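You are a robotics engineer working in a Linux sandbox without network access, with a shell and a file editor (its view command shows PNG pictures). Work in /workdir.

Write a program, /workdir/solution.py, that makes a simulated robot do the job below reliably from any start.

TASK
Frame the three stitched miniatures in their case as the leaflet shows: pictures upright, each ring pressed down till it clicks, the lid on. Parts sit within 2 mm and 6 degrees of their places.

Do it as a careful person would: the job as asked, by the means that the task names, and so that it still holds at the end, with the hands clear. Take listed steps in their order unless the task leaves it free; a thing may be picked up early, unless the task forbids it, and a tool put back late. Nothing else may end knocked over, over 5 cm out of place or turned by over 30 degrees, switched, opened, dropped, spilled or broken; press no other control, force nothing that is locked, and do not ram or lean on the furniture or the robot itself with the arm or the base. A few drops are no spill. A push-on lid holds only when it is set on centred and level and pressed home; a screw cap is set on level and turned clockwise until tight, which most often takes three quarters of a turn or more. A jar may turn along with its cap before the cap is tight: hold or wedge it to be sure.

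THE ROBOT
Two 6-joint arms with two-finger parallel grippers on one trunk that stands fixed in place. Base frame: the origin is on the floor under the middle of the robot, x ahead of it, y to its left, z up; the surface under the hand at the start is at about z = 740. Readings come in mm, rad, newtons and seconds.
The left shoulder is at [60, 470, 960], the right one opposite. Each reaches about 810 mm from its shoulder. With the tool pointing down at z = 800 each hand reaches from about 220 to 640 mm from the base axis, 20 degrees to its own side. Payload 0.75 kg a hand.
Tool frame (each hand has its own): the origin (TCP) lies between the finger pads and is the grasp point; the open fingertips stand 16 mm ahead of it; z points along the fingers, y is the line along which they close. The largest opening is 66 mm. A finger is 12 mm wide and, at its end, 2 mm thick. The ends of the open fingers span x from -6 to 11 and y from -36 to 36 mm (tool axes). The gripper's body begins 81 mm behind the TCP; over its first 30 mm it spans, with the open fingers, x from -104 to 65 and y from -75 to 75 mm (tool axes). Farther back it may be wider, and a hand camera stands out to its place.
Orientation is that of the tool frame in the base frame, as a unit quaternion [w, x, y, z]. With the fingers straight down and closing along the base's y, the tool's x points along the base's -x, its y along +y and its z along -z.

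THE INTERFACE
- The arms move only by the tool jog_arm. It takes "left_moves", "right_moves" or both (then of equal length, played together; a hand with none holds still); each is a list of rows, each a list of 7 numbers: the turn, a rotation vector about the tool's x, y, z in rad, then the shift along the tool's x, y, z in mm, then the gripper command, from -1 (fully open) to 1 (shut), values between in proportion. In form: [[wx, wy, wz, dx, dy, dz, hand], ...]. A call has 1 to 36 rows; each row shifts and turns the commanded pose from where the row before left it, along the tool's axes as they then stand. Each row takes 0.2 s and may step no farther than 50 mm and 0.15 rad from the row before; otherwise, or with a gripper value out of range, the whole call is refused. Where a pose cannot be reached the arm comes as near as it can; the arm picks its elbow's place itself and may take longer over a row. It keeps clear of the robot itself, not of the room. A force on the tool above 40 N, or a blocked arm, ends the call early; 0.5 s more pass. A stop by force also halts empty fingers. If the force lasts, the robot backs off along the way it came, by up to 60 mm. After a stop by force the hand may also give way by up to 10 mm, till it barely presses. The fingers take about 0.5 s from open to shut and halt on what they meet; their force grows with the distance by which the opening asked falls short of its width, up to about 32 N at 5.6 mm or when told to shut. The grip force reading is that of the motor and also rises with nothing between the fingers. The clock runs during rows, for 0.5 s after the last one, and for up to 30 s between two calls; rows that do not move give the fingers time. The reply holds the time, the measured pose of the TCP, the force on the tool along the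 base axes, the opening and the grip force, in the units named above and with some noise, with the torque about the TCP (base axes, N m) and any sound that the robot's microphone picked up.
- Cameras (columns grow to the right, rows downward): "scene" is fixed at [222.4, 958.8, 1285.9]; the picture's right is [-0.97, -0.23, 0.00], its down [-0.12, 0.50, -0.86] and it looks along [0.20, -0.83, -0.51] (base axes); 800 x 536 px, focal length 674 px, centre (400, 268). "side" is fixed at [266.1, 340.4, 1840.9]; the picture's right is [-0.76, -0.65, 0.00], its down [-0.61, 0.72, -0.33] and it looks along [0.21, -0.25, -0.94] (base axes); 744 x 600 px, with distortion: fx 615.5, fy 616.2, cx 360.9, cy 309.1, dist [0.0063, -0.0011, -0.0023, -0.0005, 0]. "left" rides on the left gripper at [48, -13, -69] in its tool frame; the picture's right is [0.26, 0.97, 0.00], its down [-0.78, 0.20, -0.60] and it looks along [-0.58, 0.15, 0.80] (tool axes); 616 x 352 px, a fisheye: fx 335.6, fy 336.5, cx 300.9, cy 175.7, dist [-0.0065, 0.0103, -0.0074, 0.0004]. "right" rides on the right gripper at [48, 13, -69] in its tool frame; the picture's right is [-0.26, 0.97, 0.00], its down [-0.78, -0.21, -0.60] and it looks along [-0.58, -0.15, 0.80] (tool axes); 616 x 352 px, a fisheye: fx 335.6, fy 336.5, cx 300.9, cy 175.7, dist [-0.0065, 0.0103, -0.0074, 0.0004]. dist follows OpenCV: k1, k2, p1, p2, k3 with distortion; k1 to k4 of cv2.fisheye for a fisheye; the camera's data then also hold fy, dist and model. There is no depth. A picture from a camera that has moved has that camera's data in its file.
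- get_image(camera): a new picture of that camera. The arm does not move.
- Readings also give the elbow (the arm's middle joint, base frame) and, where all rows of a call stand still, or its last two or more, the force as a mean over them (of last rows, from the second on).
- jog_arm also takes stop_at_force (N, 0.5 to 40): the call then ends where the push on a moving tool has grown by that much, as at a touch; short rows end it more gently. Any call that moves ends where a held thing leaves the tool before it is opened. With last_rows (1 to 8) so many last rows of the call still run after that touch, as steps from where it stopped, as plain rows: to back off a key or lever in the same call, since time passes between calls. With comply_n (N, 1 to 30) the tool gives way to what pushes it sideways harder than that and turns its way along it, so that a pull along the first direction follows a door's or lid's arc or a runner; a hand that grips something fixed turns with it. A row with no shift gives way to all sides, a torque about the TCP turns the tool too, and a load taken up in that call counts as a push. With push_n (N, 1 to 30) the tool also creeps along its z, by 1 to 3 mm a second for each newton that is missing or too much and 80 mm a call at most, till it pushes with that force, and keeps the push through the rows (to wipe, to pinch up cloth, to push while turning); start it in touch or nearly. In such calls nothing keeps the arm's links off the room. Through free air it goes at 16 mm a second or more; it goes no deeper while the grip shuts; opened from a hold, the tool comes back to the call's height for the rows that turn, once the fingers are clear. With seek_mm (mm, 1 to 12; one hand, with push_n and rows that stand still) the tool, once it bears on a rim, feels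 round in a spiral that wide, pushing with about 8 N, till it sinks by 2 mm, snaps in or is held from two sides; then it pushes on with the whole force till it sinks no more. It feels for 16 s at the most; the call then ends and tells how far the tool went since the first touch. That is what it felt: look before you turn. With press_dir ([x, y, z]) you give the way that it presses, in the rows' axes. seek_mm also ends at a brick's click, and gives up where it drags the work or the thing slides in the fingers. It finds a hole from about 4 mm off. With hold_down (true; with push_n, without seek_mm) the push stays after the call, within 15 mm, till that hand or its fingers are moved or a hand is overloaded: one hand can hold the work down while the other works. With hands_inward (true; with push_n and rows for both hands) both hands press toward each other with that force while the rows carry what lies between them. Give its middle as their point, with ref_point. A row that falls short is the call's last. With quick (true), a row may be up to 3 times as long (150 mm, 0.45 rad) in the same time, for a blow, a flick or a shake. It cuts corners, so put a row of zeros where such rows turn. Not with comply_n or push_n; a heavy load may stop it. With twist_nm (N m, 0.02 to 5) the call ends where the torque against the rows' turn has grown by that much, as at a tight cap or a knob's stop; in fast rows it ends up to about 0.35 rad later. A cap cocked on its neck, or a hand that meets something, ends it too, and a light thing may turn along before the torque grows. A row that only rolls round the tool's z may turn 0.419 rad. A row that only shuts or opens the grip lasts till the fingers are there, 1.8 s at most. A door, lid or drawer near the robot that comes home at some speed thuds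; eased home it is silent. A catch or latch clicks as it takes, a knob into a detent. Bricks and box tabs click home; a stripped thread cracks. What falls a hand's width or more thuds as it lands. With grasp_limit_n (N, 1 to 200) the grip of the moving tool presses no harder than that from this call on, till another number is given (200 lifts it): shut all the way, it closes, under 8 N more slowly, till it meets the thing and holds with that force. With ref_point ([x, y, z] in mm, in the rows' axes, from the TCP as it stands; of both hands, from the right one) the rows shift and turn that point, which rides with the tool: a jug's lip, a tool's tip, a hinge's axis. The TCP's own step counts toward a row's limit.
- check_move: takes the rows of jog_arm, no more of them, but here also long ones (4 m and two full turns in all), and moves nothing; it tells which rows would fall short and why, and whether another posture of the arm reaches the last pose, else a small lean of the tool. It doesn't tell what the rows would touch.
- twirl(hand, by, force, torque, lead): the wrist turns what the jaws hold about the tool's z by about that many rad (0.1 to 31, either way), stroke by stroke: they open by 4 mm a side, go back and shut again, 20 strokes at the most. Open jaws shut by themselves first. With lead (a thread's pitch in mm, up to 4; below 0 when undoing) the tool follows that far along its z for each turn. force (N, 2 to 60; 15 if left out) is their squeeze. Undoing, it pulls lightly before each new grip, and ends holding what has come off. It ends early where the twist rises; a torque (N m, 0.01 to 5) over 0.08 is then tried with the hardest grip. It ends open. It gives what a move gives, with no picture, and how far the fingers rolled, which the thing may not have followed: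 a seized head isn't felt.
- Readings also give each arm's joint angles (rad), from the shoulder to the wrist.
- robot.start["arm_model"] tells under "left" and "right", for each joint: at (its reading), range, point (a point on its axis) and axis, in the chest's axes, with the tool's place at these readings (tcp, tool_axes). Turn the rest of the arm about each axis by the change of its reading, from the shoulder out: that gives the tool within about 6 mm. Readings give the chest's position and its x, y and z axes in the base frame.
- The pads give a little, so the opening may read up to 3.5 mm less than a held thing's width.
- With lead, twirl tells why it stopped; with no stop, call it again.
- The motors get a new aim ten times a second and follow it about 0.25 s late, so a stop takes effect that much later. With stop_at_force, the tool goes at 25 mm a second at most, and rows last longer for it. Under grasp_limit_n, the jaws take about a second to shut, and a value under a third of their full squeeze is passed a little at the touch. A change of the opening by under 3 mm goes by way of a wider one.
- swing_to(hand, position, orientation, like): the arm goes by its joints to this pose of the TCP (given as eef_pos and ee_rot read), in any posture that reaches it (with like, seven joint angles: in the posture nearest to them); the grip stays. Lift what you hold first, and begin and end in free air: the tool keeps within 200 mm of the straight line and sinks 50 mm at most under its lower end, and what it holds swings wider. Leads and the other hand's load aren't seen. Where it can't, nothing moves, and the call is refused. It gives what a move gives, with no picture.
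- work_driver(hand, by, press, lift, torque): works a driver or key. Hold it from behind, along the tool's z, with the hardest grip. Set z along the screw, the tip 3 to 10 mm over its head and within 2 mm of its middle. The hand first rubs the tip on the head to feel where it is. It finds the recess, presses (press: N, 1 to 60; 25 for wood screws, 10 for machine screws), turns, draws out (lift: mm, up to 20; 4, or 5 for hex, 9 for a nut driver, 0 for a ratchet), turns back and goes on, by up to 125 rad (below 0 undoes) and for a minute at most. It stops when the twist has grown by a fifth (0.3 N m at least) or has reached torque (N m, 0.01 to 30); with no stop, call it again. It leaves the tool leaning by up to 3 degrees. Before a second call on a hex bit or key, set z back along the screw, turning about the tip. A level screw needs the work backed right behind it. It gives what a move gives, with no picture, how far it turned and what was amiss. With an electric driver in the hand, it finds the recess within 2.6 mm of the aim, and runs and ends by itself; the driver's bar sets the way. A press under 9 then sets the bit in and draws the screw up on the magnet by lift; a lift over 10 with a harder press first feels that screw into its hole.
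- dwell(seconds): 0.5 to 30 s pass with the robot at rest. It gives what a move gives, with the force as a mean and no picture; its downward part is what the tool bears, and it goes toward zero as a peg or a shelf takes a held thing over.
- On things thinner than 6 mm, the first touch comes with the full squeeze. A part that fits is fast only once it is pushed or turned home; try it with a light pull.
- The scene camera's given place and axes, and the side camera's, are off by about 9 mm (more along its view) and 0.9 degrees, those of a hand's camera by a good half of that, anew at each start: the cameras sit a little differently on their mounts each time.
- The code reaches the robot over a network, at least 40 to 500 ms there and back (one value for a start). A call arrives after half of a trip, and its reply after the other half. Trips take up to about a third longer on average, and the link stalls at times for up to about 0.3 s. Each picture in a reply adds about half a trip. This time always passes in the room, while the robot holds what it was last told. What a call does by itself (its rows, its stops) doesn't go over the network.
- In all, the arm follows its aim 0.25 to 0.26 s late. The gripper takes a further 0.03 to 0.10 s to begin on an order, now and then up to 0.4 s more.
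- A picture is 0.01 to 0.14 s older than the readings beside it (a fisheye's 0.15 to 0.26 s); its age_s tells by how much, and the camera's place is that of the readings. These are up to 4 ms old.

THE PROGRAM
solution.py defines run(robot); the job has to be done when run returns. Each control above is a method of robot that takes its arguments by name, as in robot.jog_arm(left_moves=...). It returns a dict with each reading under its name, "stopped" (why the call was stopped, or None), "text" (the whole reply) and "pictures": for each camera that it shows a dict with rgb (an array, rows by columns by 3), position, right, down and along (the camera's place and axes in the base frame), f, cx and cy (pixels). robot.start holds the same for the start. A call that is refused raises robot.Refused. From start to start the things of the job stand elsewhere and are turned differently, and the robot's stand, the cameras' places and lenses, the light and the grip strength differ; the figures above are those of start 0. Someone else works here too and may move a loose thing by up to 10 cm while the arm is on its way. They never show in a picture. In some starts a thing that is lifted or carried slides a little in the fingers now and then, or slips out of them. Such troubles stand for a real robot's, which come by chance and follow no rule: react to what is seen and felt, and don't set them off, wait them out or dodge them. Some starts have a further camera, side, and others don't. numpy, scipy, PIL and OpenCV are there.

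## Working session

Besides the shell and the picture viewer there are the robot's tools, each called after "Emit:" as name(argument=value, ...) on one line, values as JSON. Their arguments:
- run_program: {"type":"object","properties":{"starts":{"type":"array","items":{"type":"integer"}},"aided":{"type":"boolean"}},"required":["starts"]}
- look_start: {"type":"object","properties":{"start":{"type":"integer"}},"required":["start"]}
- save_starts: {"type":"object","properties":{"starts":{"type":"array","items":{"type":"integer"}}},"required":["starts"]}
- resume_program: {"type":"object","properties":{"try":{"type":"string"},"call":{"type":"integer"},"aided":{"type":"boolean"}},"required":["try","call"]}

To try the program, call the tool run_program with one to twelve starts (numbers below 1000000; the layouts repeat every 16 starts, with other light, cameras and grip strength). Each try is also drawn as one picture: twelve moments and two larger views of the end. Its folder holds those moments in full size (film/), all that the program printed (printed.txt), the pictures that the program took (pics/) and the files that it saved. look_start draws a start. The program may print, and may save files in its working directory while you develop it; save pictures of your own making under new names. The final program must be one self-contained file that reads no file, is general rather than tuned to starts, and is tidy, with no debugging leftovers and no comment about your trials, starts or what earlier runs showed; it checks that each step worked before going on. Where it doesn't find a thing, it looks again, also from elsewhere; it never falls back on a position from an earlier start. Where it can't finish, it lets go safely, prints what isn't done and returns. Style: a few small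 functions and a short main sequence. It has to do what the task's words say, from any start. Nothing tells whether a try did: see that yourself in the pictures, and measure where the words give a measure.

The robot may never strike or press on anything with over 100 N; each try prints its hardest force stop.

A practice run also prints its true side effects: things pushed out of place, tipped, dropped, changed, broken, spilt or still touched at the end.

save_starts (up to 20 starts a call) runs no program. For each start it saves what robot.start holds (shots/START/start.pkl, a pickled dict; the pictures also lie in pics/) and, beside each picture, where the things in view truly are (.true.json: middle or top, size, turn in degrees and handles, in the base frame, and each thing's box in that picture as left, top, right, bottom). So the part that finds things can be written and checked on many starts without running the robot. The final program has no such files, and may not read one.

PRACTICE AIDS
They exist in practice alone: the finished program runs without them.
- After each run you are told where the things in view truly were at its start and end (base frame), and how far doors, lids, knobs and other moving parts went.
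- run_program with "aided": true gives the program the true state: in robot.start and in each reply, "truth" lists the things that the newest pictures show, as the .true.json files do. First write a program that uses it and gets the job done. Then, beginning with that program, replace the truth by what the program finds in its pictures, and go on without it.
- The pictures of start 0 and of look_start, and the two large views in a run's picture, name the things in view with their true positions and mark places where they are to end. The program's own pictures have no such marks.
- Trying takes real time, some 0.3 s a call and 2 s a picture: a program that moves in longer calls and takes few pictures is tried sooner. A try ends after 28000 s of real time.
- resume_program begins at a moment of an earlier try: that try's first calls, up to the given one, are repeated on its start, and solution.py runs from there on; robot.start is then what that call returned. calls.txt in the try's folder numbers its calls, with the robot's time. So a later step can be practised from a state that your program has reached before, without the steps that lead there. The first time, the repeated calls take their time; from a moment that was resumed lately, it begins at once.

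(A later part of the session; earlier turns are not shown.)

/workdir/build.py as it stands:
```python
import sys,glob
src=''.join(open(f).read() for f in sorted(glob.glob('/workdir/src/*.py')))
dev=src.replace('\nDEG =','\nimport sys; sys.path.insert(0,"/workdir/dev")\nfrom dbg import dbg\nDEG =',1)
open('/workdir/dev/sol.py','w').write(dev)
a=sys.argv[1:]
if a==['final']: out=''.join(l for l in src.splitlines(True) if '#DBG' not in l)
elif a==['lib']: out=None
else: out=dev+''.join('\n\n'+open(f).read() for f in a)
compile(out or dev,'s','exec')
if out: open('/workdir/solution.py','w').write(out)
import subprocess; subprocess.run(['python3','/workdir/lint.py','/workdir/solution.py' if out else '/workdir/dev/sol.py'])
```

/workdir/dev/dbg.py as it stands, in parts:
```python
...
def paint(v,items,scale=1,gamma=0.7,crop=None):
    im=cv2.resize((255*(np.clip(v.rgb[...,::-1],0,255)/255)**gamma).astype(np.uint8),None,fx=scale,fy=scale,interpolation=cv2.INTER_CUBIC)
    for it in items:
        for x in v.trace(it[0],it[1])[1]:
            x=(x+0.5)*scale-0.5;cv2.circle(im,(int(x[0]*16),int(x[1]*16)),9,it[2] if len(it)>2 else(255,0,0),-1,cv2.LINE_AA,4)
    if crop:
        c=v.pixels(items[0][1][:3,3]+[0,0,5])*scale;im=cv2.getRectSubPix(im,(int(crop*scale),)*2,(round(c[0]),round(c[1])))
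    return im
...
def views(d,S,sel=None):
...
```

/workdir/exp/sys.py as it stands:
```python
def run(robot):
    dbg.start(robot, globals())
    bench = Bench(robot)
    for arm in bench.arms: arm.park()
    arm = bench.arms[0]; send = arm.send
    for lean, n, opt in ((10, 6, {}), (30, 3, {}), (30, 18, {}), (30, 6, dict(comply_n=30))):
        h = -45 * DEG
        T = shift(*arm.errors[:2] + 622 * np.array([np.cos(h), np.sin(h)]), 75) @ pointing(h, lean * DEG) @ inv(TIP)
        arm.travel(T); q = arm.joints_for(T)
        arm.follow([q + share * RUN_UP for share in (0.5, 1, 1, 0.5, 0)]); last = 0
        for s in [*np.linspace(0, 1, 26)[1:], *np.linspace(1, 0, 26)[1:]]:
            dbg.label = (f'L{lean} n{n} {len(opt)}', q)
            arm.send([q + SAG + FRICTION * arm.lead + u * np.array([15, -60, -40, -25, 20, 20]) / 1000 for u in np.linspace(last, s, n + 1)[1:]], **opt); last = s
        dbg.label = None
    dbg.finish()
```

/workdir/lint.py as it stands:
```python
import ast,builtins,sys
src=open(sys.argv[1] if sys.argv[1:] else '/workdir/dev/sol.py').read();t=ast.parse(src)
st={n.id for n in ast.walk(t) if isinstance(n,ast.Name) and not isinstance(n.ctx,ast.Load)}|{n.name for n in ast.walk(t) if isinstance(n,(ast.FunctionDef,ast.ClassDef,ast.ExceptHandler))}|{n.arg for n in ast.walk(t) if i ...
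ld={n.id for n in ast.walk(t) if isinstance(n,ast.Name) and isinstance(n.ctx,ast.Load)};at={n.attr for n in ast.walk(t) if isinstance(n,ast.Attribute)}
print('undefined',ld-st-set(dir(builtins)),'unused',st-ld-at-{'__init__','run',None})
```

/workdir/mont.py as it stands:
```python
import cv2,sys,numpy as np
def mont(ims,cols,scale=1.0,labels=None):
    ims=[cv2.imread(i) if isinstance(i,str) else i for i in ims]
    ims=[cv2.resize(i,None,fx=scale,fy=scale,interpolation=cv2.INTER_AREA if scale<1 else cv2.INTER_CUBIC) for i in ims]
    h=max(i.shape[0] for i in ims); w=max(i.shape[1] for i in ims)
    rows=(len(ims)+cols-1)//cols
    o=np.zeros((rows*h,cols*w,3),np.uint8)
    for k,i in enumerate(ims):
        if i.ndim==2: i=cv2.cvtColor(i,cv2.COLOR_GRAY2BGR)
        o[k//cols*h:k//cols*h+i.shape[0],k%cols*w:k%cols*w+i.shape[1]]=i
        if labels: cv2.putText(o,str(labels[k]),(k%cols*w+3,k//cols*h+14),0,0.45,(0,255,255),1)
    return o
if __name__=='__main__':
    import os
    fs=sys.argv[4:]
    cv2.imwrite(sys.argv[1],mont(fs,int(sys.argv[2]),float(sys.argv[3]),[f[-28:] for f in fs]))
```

```bash
cd /workdir; cat src/e_plan.py src/z_main.py
```

```text
# ---------------------------------------------------------------- choosing a grip

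Plan = namedtuple("Plan", "cost arm grip goal")


@cache
def grips(part):
    """The tool's poses, in a part's frame, for pinching its sides, and how awkward each is."""
    heading, lean = np.array(list(product(range(0, 360, 15), range(-20, 51, 5)))).T * DEG
    poses = [shift(z=part.pinch + 3.6 * abs(np.sin(b))) @ pointing(a, b) @ inv(TIP) for a, b in zip(heading, lean)]
    is_round = part.handle.power == 2 and np.ptp(part.handle.half) == 0
    askew = 0.3 * (part.kind == "lid") * np.sin(heading) ** 2 if is_round else 4 * np.sqrt(abs(np.sin(2 * heading)))
    return np.array(poses), (lean / np.where(lean < 0, 0.25, 0.5)) ** 2 + askew


def span(part, grip):
    """A part's width between the fingers."""
    return 2 / norm(unit(grip[:2, 1]) / part.handle.half, part.handle.power)


def crowding(tools, width, others):
    """By how much the open hand, in these poses, lacks room."""
    fingers = np.array([[x, side * (width / 2 + out), z] for x in (-2, 10) for side in (-1, 1)
                        for out, z in ((3, 16.4), (9, 16.4), (13, 8), (20, -8))])
    return sum(np.maximum(0.5 - clearance(tools, fingers, others), 0)
               + np.maximum(8 - clearance(tools, BODY, others), 0) / 2)


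def best_plan(bench, part, start, goals, limit=20):
    """The arm and the grip that take a part from start to one of the goals most easily."""
    (held, awkward), plans = grips(part), []
    for arm in bench.arms:
        taking = awkward * (2 if BASE.holds(goals[0][:3, 3]) else 1) + arm.strain(start @ held)
        can = taking < limit
        for goal in goals if can.any() else ():
            costs = taking[can] + arm.strain(goal @ held[can])
            plans += [Plan(cost, arm, grip, goal) for cost, grip in zip(costs, held[can])]
    best = Plan(99, None, None, None)
    for plan in sorted(plans, key=lambda plan: plan.cost)[:600]:
        if plan.cost >= min(best.cost, limit):
            break
        tools = np.array([start, shift(z=2.5) @ plan.goal]) @ plan.grip
        cost = plan.cost + crowding(tools, span(part, plan.grip), bench.others(part))
        best = min(best, plan._replace(cost=cost), key=lambda plan: plan.cost)
    return best


def turned(at, ways):
    return [at @ turn(z=2 * np.pi * k / ways) for k in range(ways)]


def stopovers(bench, part):
    """Free, level poses in which a part can be put down on its way; the handiest come first."""
    start, home, poses = part.pose[:3, 3], part.home[:3, 3], []
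    room = np.vstack([part.underside(), part.outline.grown(9).edges(0, 36)[:, :3]])

    def detour(spot):
        stretch = max(bench.nearest_arm(end).bearing(spot)[1] for end in (start, home))
        return 4 * max(stretch, 560) + norm(start[:2] - spot) + norm(home[:2] - spot)
    for spot in sorted(product((-185, -165, -87, -40), range(-440, 441, 40)), key=detour):
        for at in turned(shift(*spot), 8):
            heights = ground(apply(at, room), bench.others(part))
            if np.ptp(heights) == 0 and heights[0] <= 0:
                poses.append(shift(z=heights[0]) @ at)
        if len(poses) >= 32:
            break
    return poses


def choose_plan(bench, part):
    """Straight to its home if one grip serves; else to a stopover, for another grip or hand."""
    homes = turned(part.home, min(part.ways, 12))
    plan = best_plan(bench, part, part.pose, homes)
    for rank, stop in enumerate(stopovers(bench, part) if plan.cost > 1.5 else ()):
        toll = 1.2 + 0.01 * rank
        first = best_plan(bench, part, part.pose, [stop], plan.cost - toll)
        cost = toll + first.cost + best_plan(bench, part, stop, homes, plan.cost - toll - first.cost).cost
        plan = min(plan, first._replace(cost=cost), key=lambda plan: plan.cost)
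    if plan.cost > 15:
        raise Setback("no hand can get at it")
    dbg.log("PLAN", part.name, plan.arm.side, plan.cost, "lean", np.degrees(np.arcsin(-plan.grip[2, 0])), plan.goal)  #DBG
    return plan


def run(robot):
    dbg.start(robot, globals())  #DBG
    bench = Bench(robot)
    for arm in bench.arms:
        arm.park()
    for arm in bench.arms:
        calibrate(arm)
    bench.search(bench.parts, (0, -5000, 0))
    for part in bench.parts:
        put_in(bench, part)
        dbg.hook(bench, part)  #DBG
    for arm in bench.arms:
        arm.park()
    dbg.finish()  #DBG
```

```bash
cd /workdir; cat src/f_work.py; cat dev/dbg.py
```

```text
# ---------------------------------------------------------------- handling a part

SHOULDER = np.eye(6)[1]


def sight(arm, view, part, expected, reach=8, sunk=False):
    """Fits a part that is near its expected pose, close to the hand."""
    pivots = [arm.tool @ TIP @ turn(y=a * DEG) @ inv(arm.tool @ TIP) for a in (0, -5, 5)]
    model = part.upper_edges if sunk else part.edges
    fit = view.find(model, [pivot @ expected for pivot in pivots], (5, 5, 3, 4, 4, 6), reach)
    dbg.draw(view, model, fit, part.name)  #DBG
    dbg.tag("sight", part.name, expected, fit.pose, fit.score)  #DBG
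    dbg.sc = fit.score  #DBG
    if fit.score < 0.45:
        raise Setback("it is not where it should be")
    part.pose = fit.pose
    return fit.pose


def pick(plan, part):
    """Takes hold of a part, checking its place in the fingers before they close."""
    arm, width = plan.arm, span(part, plan.grip)
    arm.opening, arm.trim = min(width + 13 if width > 30 else 40, 66), np.zeros(6)
    arm.travel(part.pose @ plan.grip @ shift(z=-32))
    sight(arm, arm.look(), part, part.pose, 24)
    dbg.log("pre", dbg.sc, part.pose, dbg.true(part.name))  #DBG
    for _ in range(4):
        target = part.pose @ plan.grip

        def close_enough(slack=1):
            return all(abs((inv(part.pose) @ arm.tool @ TIP - plan.grip @ TIP)[:3, 3]) < slack * np.array([1.3, 1.3, 0.6]))
        arm.settle(target, close_enough)
        sight(arm, arm.look(), part, part.pose)
        dbg.log("at", dbg.sc, part.pose, (inv(part.pose) @ arm.tool @ TIP - plan.grip @ TIP)[:3, 3])  #DBG
        if close_enough(1.5):
            break
    else:
        raise Setback("the fingers do not get round it")
    arm.grip(0)
    held = inv(arm.tool) @ part.pose
    dbg.log("width", arm.width, width, dbg.r[arm.side + "_gripper_force"])  #DBG
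    if abs(arm.width + 1.5 - width) > 5:
        raise Setback("the fingers missed it")
    arm.move(shift(z=15) @ arm.tool, pace=8)
    sight(arm, arm.look(), part, arm.tool @ held, 16)
    dbg.log("held", dbg.sc, plan.grip @ inv(arm.tool) @ part.pose, arm.width)  #DBG


def carry(bench, arm, part, goal):
    """Takes a held part to a pose, no higher than what lies on the way demands."""
    held = inv(arm.tool) @ part.pose
    reach = norm(part.outline.half) + 5
    way = np.linspace(part.pose[:3, 3], goal[:3, 3], 40)[:, None, None] + plane((-reach, reach), (-reach, reach), 0, 8)
    height = ground(way, bench.others(part)).max() + 14
    ends = [shift(z=max(0, height - at[2, 3])) @ at for at in (part.pose, goal)]
    arm.move(*[at @ inv(held) for at in (*ends, goal)], pace=20)
    part.pose = arm.tool @ held


def sight_flat(view, part, case):
    """Corrects the pose of a part that lies flat in the case."""
    level = shift(*part.pose[:2, 3], part.home[2, 3]) @ turn(z=yaw_of(part.pose))
    fit = view.find(part.upper_edges, [case @ level], (1, 1, 0.05, 0.05, 0.05, 1), 4)
    dbg.draw(view, part.upper_edges, fit, part.name)  #DBG
    dbg.flat = (fit.score, fit.length, inv(case) @ fit.pose)  #DBG
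    part.pose = inv(case) @ fit.pose if fit.score > 0.5 else level


def sight_case(bench, view, part):
    """The case's pose in a view, past a part that is in the way."""
    view = view.without(part.bodies())
    model = partial(filled_case_edges, [other for other in bench.others(part) if other.done])
    fit = view.find(model, [np.eye(4)], (2, 2, 1.5, 0.5, 0.5, 0.7), 16)
    dbg.draw(view, model, fit, "case")  #DBG
    dbg.tag("case", fit.pose, fit.score)  #DBG
    dbg.case, dbg.flat = (fit.score, fit.pose), ()  #DBG
    if fit.score < 0.35:
        raise Setback("the case is not where it was")
    if part.base:
        sight_flat(view, part.base, fit.pose)
    return fit.pose


class Seating:
    """Brings a held part home, going by pictures that show both."""

    def __init__(self, bench, plan, part):
        self.bench, self.arm, self.part, self.home = bench, plan.arm, part, plan.goal
        self.held, self.goal = inv(plan.arm.tool) @ part.pose, plan.goal

    def measure(self, tag=""):
        arm, part, view = self.arm, self.part, self.arm.look()
        sunk = self.miss()[2] < part.depth
        self.held = inv(arm.tool) @ sight(arm, view, part, arm.tool @ self.held, 12, sunk)
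        self.goal = sight_case(self.bench, view, part) @ (part.base.offset() if part.base else np.eye(4)) @ self.home
        dbg.log("  M", tag, dbg.sc, np.r_[self.miss()[:3], self.miss()[3:] / DEG], "F", np.array(dbg.r[arm.side + "_force"]), "case", *dbg.case, *dbg.flat, dbg.true(part.name))  #DBG

    def miss(self):
        """The part's shift and turn from its home."""
        at = self.arm.tool @ self.held
        return np.r_[(at - self.goal)[:3, 3], vector_of(at @ inv(self.goal))[3:]]

    def is_in(self):
        rim = apply(inv(self.goal) @ self.arm.tool @ self.held, self.part.outline.edges(0)[:, :3])
        return rim[:, 2].max() < self.part.depth - 1

    def line_up(self):
        """Holds it just over its home, so that lowering the shoulder alone takes it in."""
        arm = self.arm
        for _ in range(4):
            entry = shift(z=self.part.depth) @ self.goal
            hover = arm.true_pose(arm.joints_for(entry @ inv(self.held)) - 0.006 * SHOULDER, arm.errors)
            fall = (hover @ self.held - entry)[:3, 3]

            def close_enough(slack=0.4):
                miss = self.miss()[:3] - [0, 0, self.part.depth]
                return norm(miss - fall * miss[2] / fall[2]) < slack and 1 < miss[2] < 7
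            arm.settle(hover, close_enough)
            self.measure("hover")
            if close_enough(0.6):
                break
        return 0.006 * SHOULDER * (self.miss()[2] - self.part.depth + 1) / fall[2]

    def enter(self):
        """Lowers it lightly; where it catches on the rim, slides it toward the middle."""
        arm, down = self.arm, self.line_up()
        arm.follow(arm.course + np.outer([0.3, 0.6, 1], down), arm.course)
        arm.nudge(self.held, np.outer([0.5, 1], [0, 0, -2, 0]))
        self.measure("down")
        for _ in range(4):
            if self.is_in():
                break
            x, y, _, _, _, yaw = -self.miss()
            way, shares = unit(np.array([x, y])), np.linspace(0, 1, 17)[1:]
            arm.nudge(self.held, np.outer(shares, [x + way[0], y + way[1], -0.7, yaw])
                      + np.outer(np.sin(4 * np.pi * shares), [-0.8 * way[1], 0.8 * way[0], 0, 0]))
            self.measure("slid")
        return self.is_in()

    def press(self):
        """Lowers it the rest of the way, and presses a ring or the lid home."""
        arm, firmly = self.arm, self.part.kind in ("ring", "lid")
        arm.nudge(self.held, np.outer(np.linspace(0.2, 1, 5), [0, 0, -self.miss()[2], 0]))
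        dbg.log("  home", self.miss()[:3], np.array(dbg.r[arm.side + "_force"]))  #DBG
        for _ in range(10 * firmly):
            if arm.snaps or arm.force > 22:
                break
            arm.nudge(self.held, [[0.7, 0, -0.5, 0], [0, 0.7, -1, 0], [-0.7, 0, -1.5, 0], [0, -0.7, -2, 0], [0, 0, -2, 0]])
            dbg.log("  press", self.miss()[:3], np.array(dbg.r[arm.side + "_force"]))  #DBG
        self.measure("pressed")  #DBG


def let_go(arm):
    """Eases off, opens the fingers and draws them up."""
    arm.lead = np.zeros(6)
    arm.follow([inverse(arm.read)])
    arm.grip(arm.width + 12)
    arm.move(shift(z=8) @ arm.tool, shift(z=8) @ arm.tool @ shift(z=-22), pace=8)
    arm.grip(66)


def seat(bench, plan, part):
    arm = plan.arm
    carry(bench, arm, part, shift(z=part.depth + 12) @ plan.goal)
    seating, arm.trim, arm.snaps = Seating(bench, plan, part), np.zeros(6), 0
    seating.measure("over")
    if any(seating.enter() for _ in range(4)):
        seating.press()
    part.pose = arm.tool @ seating.held
    let_go(arm)
    view = arm.look()
    sight(arm, view, part, part.pose, 12, True)
    case = sight_case(bench, view, part)
    part.pose = inv(case) @ part.pose
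    miss = vector_of(inv(plan.goal) @ part.pose)
    dbg.log("RELEASED", part.name, dbg.sc, np.r_[miss[:3], miss[3:] / DEG], arm.snaps, dbg.true(part.name))  #DBG
    if norm(miss[:2]) > 2.2 or miss[2] > 1.2 or norm(miss[3:5]) > 2.2 * DEG or abs(miss[5]) > 4 * DEG:
        raise Setback("it does not lie right")
    sight_flat(view, part, case)
    part.done = True


def set_down(bench, arm, part, goal):
    carry(bench, arm, part, shift(z=10) @ goal)
    held = inv(arm.tool) @ sight(arm, arm.look(), part, part.pose, 16)
    arm.move(shift(z=-3) @ goal @ inv(held), pace=4)
    part.pose = goal
    let_go(arm)


def put_in(bench, part):
    for _ in range(4):
        try:
            dbg.save(bench, part.name)  #DBG
            bench.find(part)
            plan = choose_plan(bench, part)
            bench.use(plan.arm)
            pick(plan, part)
            if BASE.holds(plan.goal[:3, 3]):
                return seat(bench, plan, part)
            set_down(bench, plan.arm, part, plan.goal)
        except Setback as why:
            dbg.log("SETBACK", why)  #DBG
            for arm in bench.arms:
                if (arm.tool @ TIP)[2, 3] < 65 or arm.opening == 0:
                    let_go(arm)


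import numpy as np, cv2, pickle, sys, os, time
sys.path.insert(0,'/workdir')
from mont import mont
from scipy.spatial.transform import Rotation
cv2.setNumThreads(1)
np.set_printoptions(precision=2,suppress=True,linewidth=250)
def paint(v,items,scale=1,gamma=0.7,crop=None):
    im=cv2.resize((255*(np.clip(v.rgb[...,::-1],0,255)/255)**gamma).astype(np.uint8),None,fx=scale,fy=scale,interpolation=cv2.INTER_CUBIC)
    for it in items:
        for x in v.trace(it[0],it[1])[1]:
            x=(x+0.5)*scale-0.5;cv2.circle(im,(int(x[0]*16),int(x[1]*16)),9,it[2] if len(it)>2 else(255,0,0),-1,cv2.LINE_AA,4)
    if crop:
        c=v.pixels(items[0][1][:3,3]+[0,0,5])*scale;im=cv2.getRectSubPix(im,(int(crop*scale),)*2,(round(c[0]),round(c[1])))
    return im
def fmt(x):
    if isinstance(x,np.ndarray) and x.shape==(4,4): x=np.r_[x[:3,3],Rotation.from_matrix(x[:3,:3]).as_euler('XYZ',degrees=True)]
    if isinstance(x,np.ndarray): return '['+' '.join('%.1f'%v for v in x.ravel())+']'
    return '%.2f'%x if isinstance(x,(float,np.floating)) else str(x)
def short(n): return n.replace(' frame','').replace(' miniature','').replace('case lid','lid')
class Dbg:
    f=None;truth={}
    def start(s,robot,g):
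        s.f=open('log.txt','w');s.views=[];s.t0=time.time();s.T=0;s.g=g;os.makedirs('o',exist_ok=True);s.truth={};s.seen(robot.start);s.im=None;s.vf=open('views.pkl','wb');s.calls=0;s.jf=open('joints.pkl','wb')
        gi=robot.get_image
        def get_image(**k):
            r=gi(**k);s.seen(r);s.pic=r['pictures'][k['camera']];s.calls+=1;return r
        try: robot.get_image=get_image
        except Exception as e: print(e)
    def seen(s,r):
        for t in r.get('truth') or []: s.truth[short(t['name'])]=t
    def true(s,n):
        if n not in s.truth: return ''
        t=s.truth[n];c=s.truth['miniature case']['centre'];return 'TRUE'+fmt(np.r_[np.subtract(t['centre'],[c[0],c[1],748.6+t['size'][2]/2]),t['tilt'],(t['yaw']+270)%360-180])
    def log(s,*a):
        if s.f: print('%4d %4d c%d v%d'%(time.time()-s.t0,s.T,s.calls,len(s.views)-1),*map(fmt,a),file=s.f,flush=True)
    def reply(s,arm,r):
        s.T=r['time_s'];s.calls+=1;s.r=r;n=[l for l in r['text'].split('\n') if l and not l.startswith(('stops so far','left_','right_','chest','time','left joints','right joints'))]
        if n: s.log('NOTE',*n)
        I=s.g['inverse'];pickle.dump(dict(c=s.calls,t=s.T,side=arm.side,aim=I(arm.aim),read=I(arm.read),q=np.array(r[arm.side+'_joint angles'] if arm.side+'_joint angles' in r else r[arm.side+'_joint_angles']),F=r[arm.side+'_force'],M=r[arm.side+'_torque'],w=arm.width,tag=getattr(s,'label',None)),s.jf);s.jf.flush()
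    def view(s,arm,v):
        v.id=len(s.views);s.views.append(1);s.im=None
        p=dict(s.pic);p['rgb']=cv2.imencode('.png',p['rgb'])[1]
        pickle.dump(dict(id=v.id,side=arm.side,pic=p,camera=v.camera,tool=arm.tool,width=arm.width,truth=dict(s.truth),white=getattr(v,'white',0)),s.vf);s.vf.flush()
    def tag(s,*t):
        if s.f: pickle.dump(dict(id=len(s.views)-1,tag=t),s.vf);s.vf.flush()
    def draw(s,v,model,fit,txt=''):
        if not s.f: return
        if s.im is None: s.im=paint(v,[],1.5);s.k=0
        col=[(255,0,0),(0,255,0),(0,0,255),(255,0,255)][s.k%4];s.k+=1
        for x in v.trace(model,fit.pose)[1]:
            x=(x+0.5)*1.5-0.5;cv2.circle(s.im,(int(x[0]*16),int(x[1]*16)),9,col,-1,cv2.LINE_AA,4)
        cv2.putText(s.im,'v%d %s %.2f'%(v.id,txt,fit.score),(5,540-18*s.k),0,0.55,(0,255,255),1);cv2.imwrite('o/%03d.jpg'%v.id,s.im)
    def save(s,bench,name,**extra):
        if not s.f: return
        os.makedirs('ck',exist_ok=True)
        pickle.dump(dict(arms=[{k:v for k,v in a.__dict__.items() if k!='robot'} for a in bench.arms],parts=[{k:v for k,v in p.__dict__.items() if k in('pose','done')} for p in bench.parts],truth=s.truth,extra=extra),open('ck/%d.pkl'%s.calls,'wb'));s.log('CK',name)
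    def restore(s,bench,run,call):
        d=pickle.load(open(f'/workdir/runs/{run}/ck/{call}.pkl','rb'))
        for a,x in zip(bench.arms+bench.parts,d['arms']+d['parts']): a.__dict__.update(x)
        s.truth={**d['truth'],**s.truth};return d['extra']
    def hook(s,*a): pass
    def finish(s): s.log('END cpu',time.process_time())
dbg=Dbg()
def views(d,S,sel=None):
    out={}
    with open(d+'/views.pkl','rb') as f:
        while 1:
            try: x=pickle.load(f)
            except Exception: break
            if 'tag' in x: out[x['id']]['tags'].append(x['tag'])
            else: out[x['id']]=x;x['tags']=[]
    for x in out.values():
        if sel is None or (x['id'] in sel if not isinstance(sel,str) else any(t[0]==sel for t in x['tags'])):
            p=dict(x['pic']);p['rgb']=cv2.imdecode(p['rgb'],1)
            v=S.View(p,x['camera']).without(S.apply(x['tool'],b) for b in S.finger_bodies(x['width']));v.x=x;v.id=x['id'];v.white=x['white'];yield v

def joints(d):
    out=[]
    with open(d+'/joints.pkl','rb') as f:
        while 1:
            try: out.append(pickle.load(f))
            except Exception: return out
def plot(series,w=400,h=260,title='',xr=None,yr=None):
    im=np.full((h,w,3),255,np.uint8);X=np.concatenate([s[0] for s in series]);Y=np.concatenate([s[1] for s in series])
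    x0,x1=xr or (X.min(),X.max());y0,y1=yr or (Y.min(),Y.max())
    for k,(x,y) in enumerate(series):
        p=np.c_[10+(np.array(x)-x0)/(x1-x0+1e-9)*(w-20),h-10-(np.array(y)-y0)/(y1-y0+1e-9)*(h-30)].round().astype(np.int32);c=[(200,0,0),(0,0,220),(0,150,0),(150,0,150),(0,140,200),(0,0,0)][k%6]
        cv2.polylines(im,[p],False,c,1,cv2.LINE_AA);[cv2.circle(im,tuple(map(int,q)),2,c,-1) for q in p]
    cv2.putText(im,'%s x%.0f..%.0f y%.0f..%.0f'%(title,x0,x1,y0,y1),(3,13),0,0.42,(0,0,0),1);cv2.rectangle(im,(0,0),(w,h),(160,160,160));return im
```

```bash
cd /workdir; cat ed.py hdr.py geo.py geo3.py lg.sh st.py exp/geo.py; ls exp runs; cat mont.py
```

```text
def sub(f,*pairs):
    f='/workdir/src/'+f;s=open(f).read()
    for a,b in zip(pairs[::2],pairs[1::2]):
        if '…' in a:
            x,y=a.split('…');i=s.index(x);j=s.index(y,i+len(x))+len(y);s=s[:i]+b+s[j:]
        else:
            assert s.count(a)==1,(s.count(a),a);s=s.replace(a,b)
    open(f,'w').write(s)
import sys; sys.path[:0]=['dev']
import sol as S
from sol import *
from dbg import *
import sys; sys.path[:0]=['dev','src']
from a_base import *
from dbg import *
import kin,vis
# generic bundle adjustment of shape parameters
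def bundle(model,g0,sg,obs,lee,sigs=(3,2,2,1.5,1.5,1,1,1,1,1,1,1,1)):
    g=np.array(g0,float);n0=len(g)
    for sig in sigs:
        S=np.diag(1/np.array(sg,float)**2);b=S@(g0-g);back=[]
        for o in obs:
            v,T=o['v'],o['T'];eye=apply(inv(T),v.camera[:3,3]);E=model(g,eye,o)
            P=apply(T,E[:,:3]);k=v.shows(v.pixels(P));P,p,n,w0=v.trace(lambda e:E,T);r,w=v.match(p,n,sig);o['sc']=w@w0/w0.sum();o['rms']=np.sqrt(w@r**2/w.sum());w=w*w0/sig**2*4
            gg=np.transpose([((v.pixels(P+0.1*a)-p)*n).sum(1)*10 for a in T[:3,:3].T]);J=np.c_[gg,np.cross(E[k,:3],gg)];Jg=[]
            for e in np.eye(n0):
                F=model(g+e*1e-5,eye,o);Jg.append(((F-E)[k,:3]*gg).sum(1)*1e5 if len(F)==len(E) and abs(F-E).max()<1e-3 else 0*r)
            Jg=np.transpose(Jg);pr=np.diag(1/(np.array(o.get('lee',lee))*[1,1,1,DEG,DEG,DEG])**2)
            A=J.T@(J*w[:,None])+pr;a=J.T@(w*r)-pr@vector_of(inv(o['T0'])@T);B=J.T@(Jg*w[:,None])
            S=S+Jg.T@(Jg*w[:,None])-B.T@inv(A)@B;b=b+Jg.T@(w*r)-B.T@inv(A)@a;back.append((A,a,B))
        d=np.linalg.solve(S,b);g+=d
        for o,(A,a,B) in zip(obs,back): o['T']=o['T']@pose(*np.linalg.solve(A,a-B@d))
    print(g,np.sqrt(np.diag(inv(S))),np.median([o['rms'] for o in obs]));print(np.array([o['sc'] for o in obs]));return g
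def load(sel):
    obs=[]
    for s in(5,6,12):
        L=pickle.load(open(f'runs/006_start{s}/log.pkl','rb'));tr={t['name']:t for t in L['start']['truth']}
        for p in L['pics']:
            if sel(p['tag']) and not(s==6 and p['tag']=='oval frame ring'):
                t=tr[p['tag']];v=View(p['c'],kin.camT(p['c']));u=vis.View(p['c']);vis.finger_mask(u,kin.mount(p['h']),66);v.clear=cv2.erode(u.clear,np.ones((15,15)))
                h=8 if 'frame' in p['tag'] else 13 if 'mini' in p['tag'] else 49
                T=pose(*t['centre'],0,0,(t['turn']+90)*DEG if 'turn' in t else (t['yaw']+90)*DEG)@shift(z=-h/2)
                obs.append(dict(v=v,T=T,T0=T,n=p['tag'],s=s,t=t))
    return obs
def init(model,g,obs):
    for o in obs:
        m=lambda e:model(g,e,o);v=o['v']
        o['T']=max((Fit([v],m,o['T0'],(15,15,10,8,8,5),v.slide(m,o['T0']@d,36)) for d in[np.eye(4),turn(.2),turn(-.2),turn(0,.2),turn(0,-.2),shift(z=8),shift(z=-8)]),key=lambda f:f.score).pose;v.maps=None
def outl(o,g,k=0):
    n=o['n'].split()[0]
    return Outline(g[0]+k,g[1]+k,2) if n in('oval','posy') else Outline(g[2]+k,g[2]+k,2) if n in('round','moon') else Outline(g[3]+k,g[3]+k,g[4])
def tray(g,eye,o):
    O=outl(o,g);return np.vstack([O.edges(g[5]),facing(O.edges(0),eye),O.grown(-g[6]).hollow(g[5],g[7],eye)])
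if __name__=='__main__':
  ims=[]
  for kind,fl in(('back',5),('ring',0)):
    obs=load(lambda n:kind in n);g=np.array([28.5,23.5,26.5,25,4.3,8,4.3,fl]);init(tray,g,obs)
    g=bundle(tray,g,[1,1,1e-3,1,1,2,2,2],obs,(15,15,10,8,8,5))
    ims+=[draw(o['v'],[(lambda e:tray(g,e,o),o['T'])],2,crop=140) for o in obs[1::2]]
  cv2.imwrite('v/a.jpg',mont(ims,6))
from hdr import *
from geo import bundle
def tr(T,E): return np.c_[apply(T,E[:,:3]),E[:,3:]@T[:3,:3].T]
def hide(E,eye,bodies):
    k=np.ones(len(E),bool)
    for T,O,h in bodies:
        e=apply(inv(T),eye);L=tr(inv(T),E)
        for z in (0,h/2,h): k&=~(O.grown(0.5).holds(seen_at(L,e,z))&(L[:,2]<=z+0.3))
    return E[k]
names='Ba Bb Bt Va Vb Vt gap floor pitch oa ob r s pw H W F'.split()
g0=[44.6,110.5,10.5,38.1,104,18.4,1.05,14.3,68,28.5,23.5,26.5,24.75,4.35,7.5,4.65,4.6]
def shapes(g): return [(g[9],g[10],2),(g[11],g[11],2),(g[12],g[12],g[13])]
def case(g,eye):
    B,V=Outline(g[0],g[1]),Outline(g[3],g[4]);foot,step=facing(B.edges(0),eye),B.edges(g[2])
    return np.vstack([foot[~np.any([tab.grown(4).holds(foot) for tab in TABS],0)],step[~V.grown(1).holds(seen_at(step,eye,g[5]))],facing(V.edges(g[2]),eye),V.edges(g[5]),
      *[Outline(*s,y=y*g[8]).grown(g[6]).hollow(g[5],g[7],eye) for s,y in zip(shapes(g),(1,0,-1))]])
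def model(g,eye,o=None):
    Ts=[pose(*g[17+6*i:23+6*i]) for i in range(3)];Os=[Outline(*s) for s in shapes(g)]
    out=[hide(case(g,eye),eye,[(T,O,g[14]) for T,O in zip(Ts,Os)])]
    for T,O in zip(Ts,Os):
        e=apply(inv(T),eye);E=tr(T,np.vstack([O.edges(g[14]),facing(O.edges(0),e),O.grown(-g[15]).hollow(g[14],g[16],e)]));out.append(E[E[:,2]>g[5]+0.2])
    return np.vstack(out)
if __name__=='__main__':
  for gam in (1,2.2):
    obs=[]
    for v in views('runs/011_start2',S,'geo'):
        f=v.find(case_edges,[np.eye(4)],(4,4,4,1,1,1),12);v.maps=None
        if gam!=1: v.image=opponent(255*(v.rgb/255)**gam*1.5).astype(np.float32);v.faint=0.05
        obs.append(dict(v=v,T=f.pose,T0=f.pose))
    g=np.r_[g0,1,68.2,18.5,0,-.09,0,3,1.2,19.2,0,-.12,0,0.6,-67.1,15.3,0,0,0.007]
    sg=np.r_[1,1e-3,[1]*15,[2,2,2,.03,.03,.03]*3]
    g=bundle(model,g,sg,obs,(4,4,4,2,2,2));print(dict(zip(names,g.round(2).tolist())));print(g[17:].reshape(3,6)*[1,1,1,57,57,57])
    print(np.array([vector_of(o['T'])*[1,1,1,57,57,57] for o in obs]).mean(0))
  cv2.imwrite('v/a.jpg',mont([paint(o['v'],[(lambda e:model(g,e),o['T'])],1.5) for o in obs[1::5]],2))
#!/bin/bash
# lg.sh run from count [pattern] [width]
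sed -n "/PLAN/,\$p" runs/$1/log.txt | grep -E "${4:-PLAN|  M |RELEASED|SETBACK|NOTE|home|press}" | sed -E 's/^ *[0-9]+ +[0-9]+ //; s/-0\.0/0/g; s/\.0([] ])/\1/g; s/  +/ /g; s/([[ -])0\./\1./g' | tail -n +$2 | head -$3 | cut -c1-${5:-170}
import re,sys,glob
# per seating: measures and outcome
for f in sorted(glob.glob(f'runs/{sys.argv[1]}_*/log.txt')):
    out=[];cur=None
    for l in open(f):
        m=re.search(r'PLAN (.*) (left|right) \S+ lean (\S+)',l)
        if m: cur=[m[1]+'/'+m[3].split('.')[0],'',''];out.append(cur)
        m=re.search(r'  M (\w)',l)
        if m and cur:
            cur[1]+=m[1];t=re.search(r'TRUE\[.* (\S+)\]',l)
            if t and m[1]=='d' and 'round back' in cur[0]: cur[2]='@%.0f'%((float(t[1])+11.25)%22.5-11.25)
        if 'SETBACK' in l and cur: cur[1]+='!'
    print(f.split('/')[1],' | '.join(f'{a}{c} {b}' for a,b,c in out if b)[:520])
def geo_views(bench, part):
    if not part.done and part.kind != "lid" and norm((part.pose - part.home)[:3, 3]) < 4:
        part.done = True
    if part.name not in ("sampler", "square ring", "lid"): return
    arm = bench.use(bench.nearest_arm(np.zeros(3)))
    lid = part.kind == "lid"
    for y in (-68, 0, 68):
        for swing, lean, roll in ((0,0,-170),(0,0,-110),(0,0,-50),(0,10,0),(0,0,50),(0,0,110),(0,0,170))[::1 if y else -1]:
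            spot = np.array([0, y, 28])
            for more in (0, 10, 20):
                tool = pointing(arm.bearing(spot)[0] + swing * DEG, (lean + more) * DEG) @ turn(z=roll * DEG)
                for d in range(105, 200, 5):
                    t = shift(*spot - apply(tool @ arm.mount, unit(np.array([0, -0.2, 1])) * d)) @ tool
                    if (t @ TIP)[2, 3] > 48 + 27 * lid + 33 * abs(t[2, 1]) and clearance(t, BODY) > 30 + 27 * lid: break
                if arm.strain(t) < 1: break
            else: continue
            arm.travel(t, 62 + 27 * lid)
            arm.look(); dbg.tag('geo', part.kind, {p.name: p.pose for p in bench.parts if p.done})
    arm.move(shift(z=20) @ arm.tool)
dbg.hook = geo_views
exp:
geo.py
sys.py
views.py

runs:
002_start0
003_start0
004_start0
004_start13
004_start4
004_start9
005_start12
005_start5
005_start6
006_start12
006_start5
006_start6
007_start0
007_start7
008_start0
008_start11
009_start0
009_start2
010_start2
011_start2
012_start2
013_start2
014_start0
014_start2
014_start4
014_start5
014_start7
014_start9
015_start2
015_start5
015_start9
016_start9
017_start2
017_start5
017_start9
018_start9
import cv2,sys,numpy as np
def mont(ims,cols,scale=1.0,labels=None):
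    ims=[cv2.imread(i) if isinstance(i,str) else i for i in ims]
    ims=[cv2.resize(i,None,fx=scale,fy=scale,interpolation=cv2.INTER_AREA if scale<1 else cv2.INTER_CUBIC) for i in ims]
    h=max(i.shape[0] for i in ims); w=max(i.shape[1] for i in ims)
    rows=(len(ims)+cols-1)//cols
    o=np.zeros((rows*h,cols*w,3),np.uint8)
    for k,i in enumerate(ims):
        if i.ndim==2: i=cv2.cvtColor(i,cv2.COLOR_GRAY2BGR)
        o[k//cols*h:k//cols*h+i.shape[0],k%cols*w:k%cols*w+i.shape[1]]=i
        if labels: cv2.putText(o,str(labels[k]),(k%cols*w+3,k//cols*h+14),0,0.45,(0,255,255),1)
    return o
if __name__=='__main__':
    import os
    fs=sys.argv[4:]
    cv2.imwrite(sys.argv[1],mont(fs,int(sys.argv[2]),float(sys.argv[3]),[f[-28:] for f in fs]))
```

View /workdir/start0/pics/000_side.png

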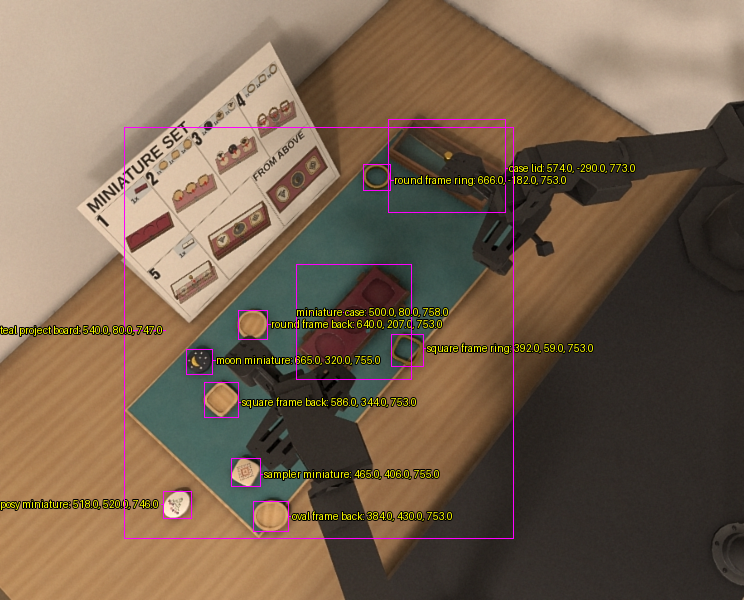

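```bash
cd /workdir; python3 build.py lib; cat > t.py <<'E'
from hdr import *
ims=[]
for r in (0,2):
  V=list(views(f'runs/014_start{r}',S,'geo'))
  print(r,[(v.id,v.x['tags'][-1][1][0]) for v in V])
  for k in ('miniature','ring','lid'):
    W=[v for v in V if v.x['tags'][-1][1]==k]
    if W: ims+=[paint(W[i],[],1) for i in (3+r,len(W)//2+r)]
cv2.imwrite('v/a.jpg',mont(ims,3))
E
python3 t.py
```

```text
undefined set() unused {'tilt_of'}
0 [(154, 'm'), (155, 'm'), (156, 'm'), (157, 'm'), (158, 'm'), (159, 'm'), (160, 'm'), (161, 'm'), (162, 'm'), (163, 'm'), (164, 'm'), (165, 'm'), (166, 'm'), (167, 'm'), (168, 'm'), (225, 'r'), (226, 'r'), (227, 'r'), (228, 'r'), (229, 'r'), (230, 'r'), (231, 'r'), (232, 'r'), (233, 'r'), (234, 'r'), (235, 'r'), (236, 'r'), (237, 'r'), (238, 'r'), (239, 'r'), (331, 'l'), (332, 'l'), (333, 'l'), (334, 'l'), (335, 'l'), (336, 'l'), (337, 'l'), (338, 'l'), (339, 'l'), (340, 'l'), (341, 'l'), (342, 'l'), (343, 'l'), (344, 'l'), (345, 'l')]
2 [(129, 'm'), (130, 'm'), (131, 'm'), (132, 'm'), (133, 'm'), (134, 'm'), (135, 'm'), (136, 'm'), (137, 'm'), (138, 'm'), (139, 'm'), (140, 'm'), (141, 'm'), (142, 'm'), (143, 'm'), (192, 'r'), (193, 'r'), (194, 'r'), (195, 'r'), (196, 'r'), (197, 'r'), (198, 'r'), (199, 'r'), (200, 'r'), (201, 'r'), (202, 'r'), (203, 'r'), (204, 'r'), (205, 'r'), (206, 'r'), (326, 'l'), (327, 'l'), (328, 'l'), (329, 'l'), (330, 'l'), (331, 'l'), (332, 'l'), (333, 'l'), (334, 'l'), (335, 'l'), (336, 'l'), (337, 'l'), (338, 'l'), (339, 'l'), (340, 'l')]
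```

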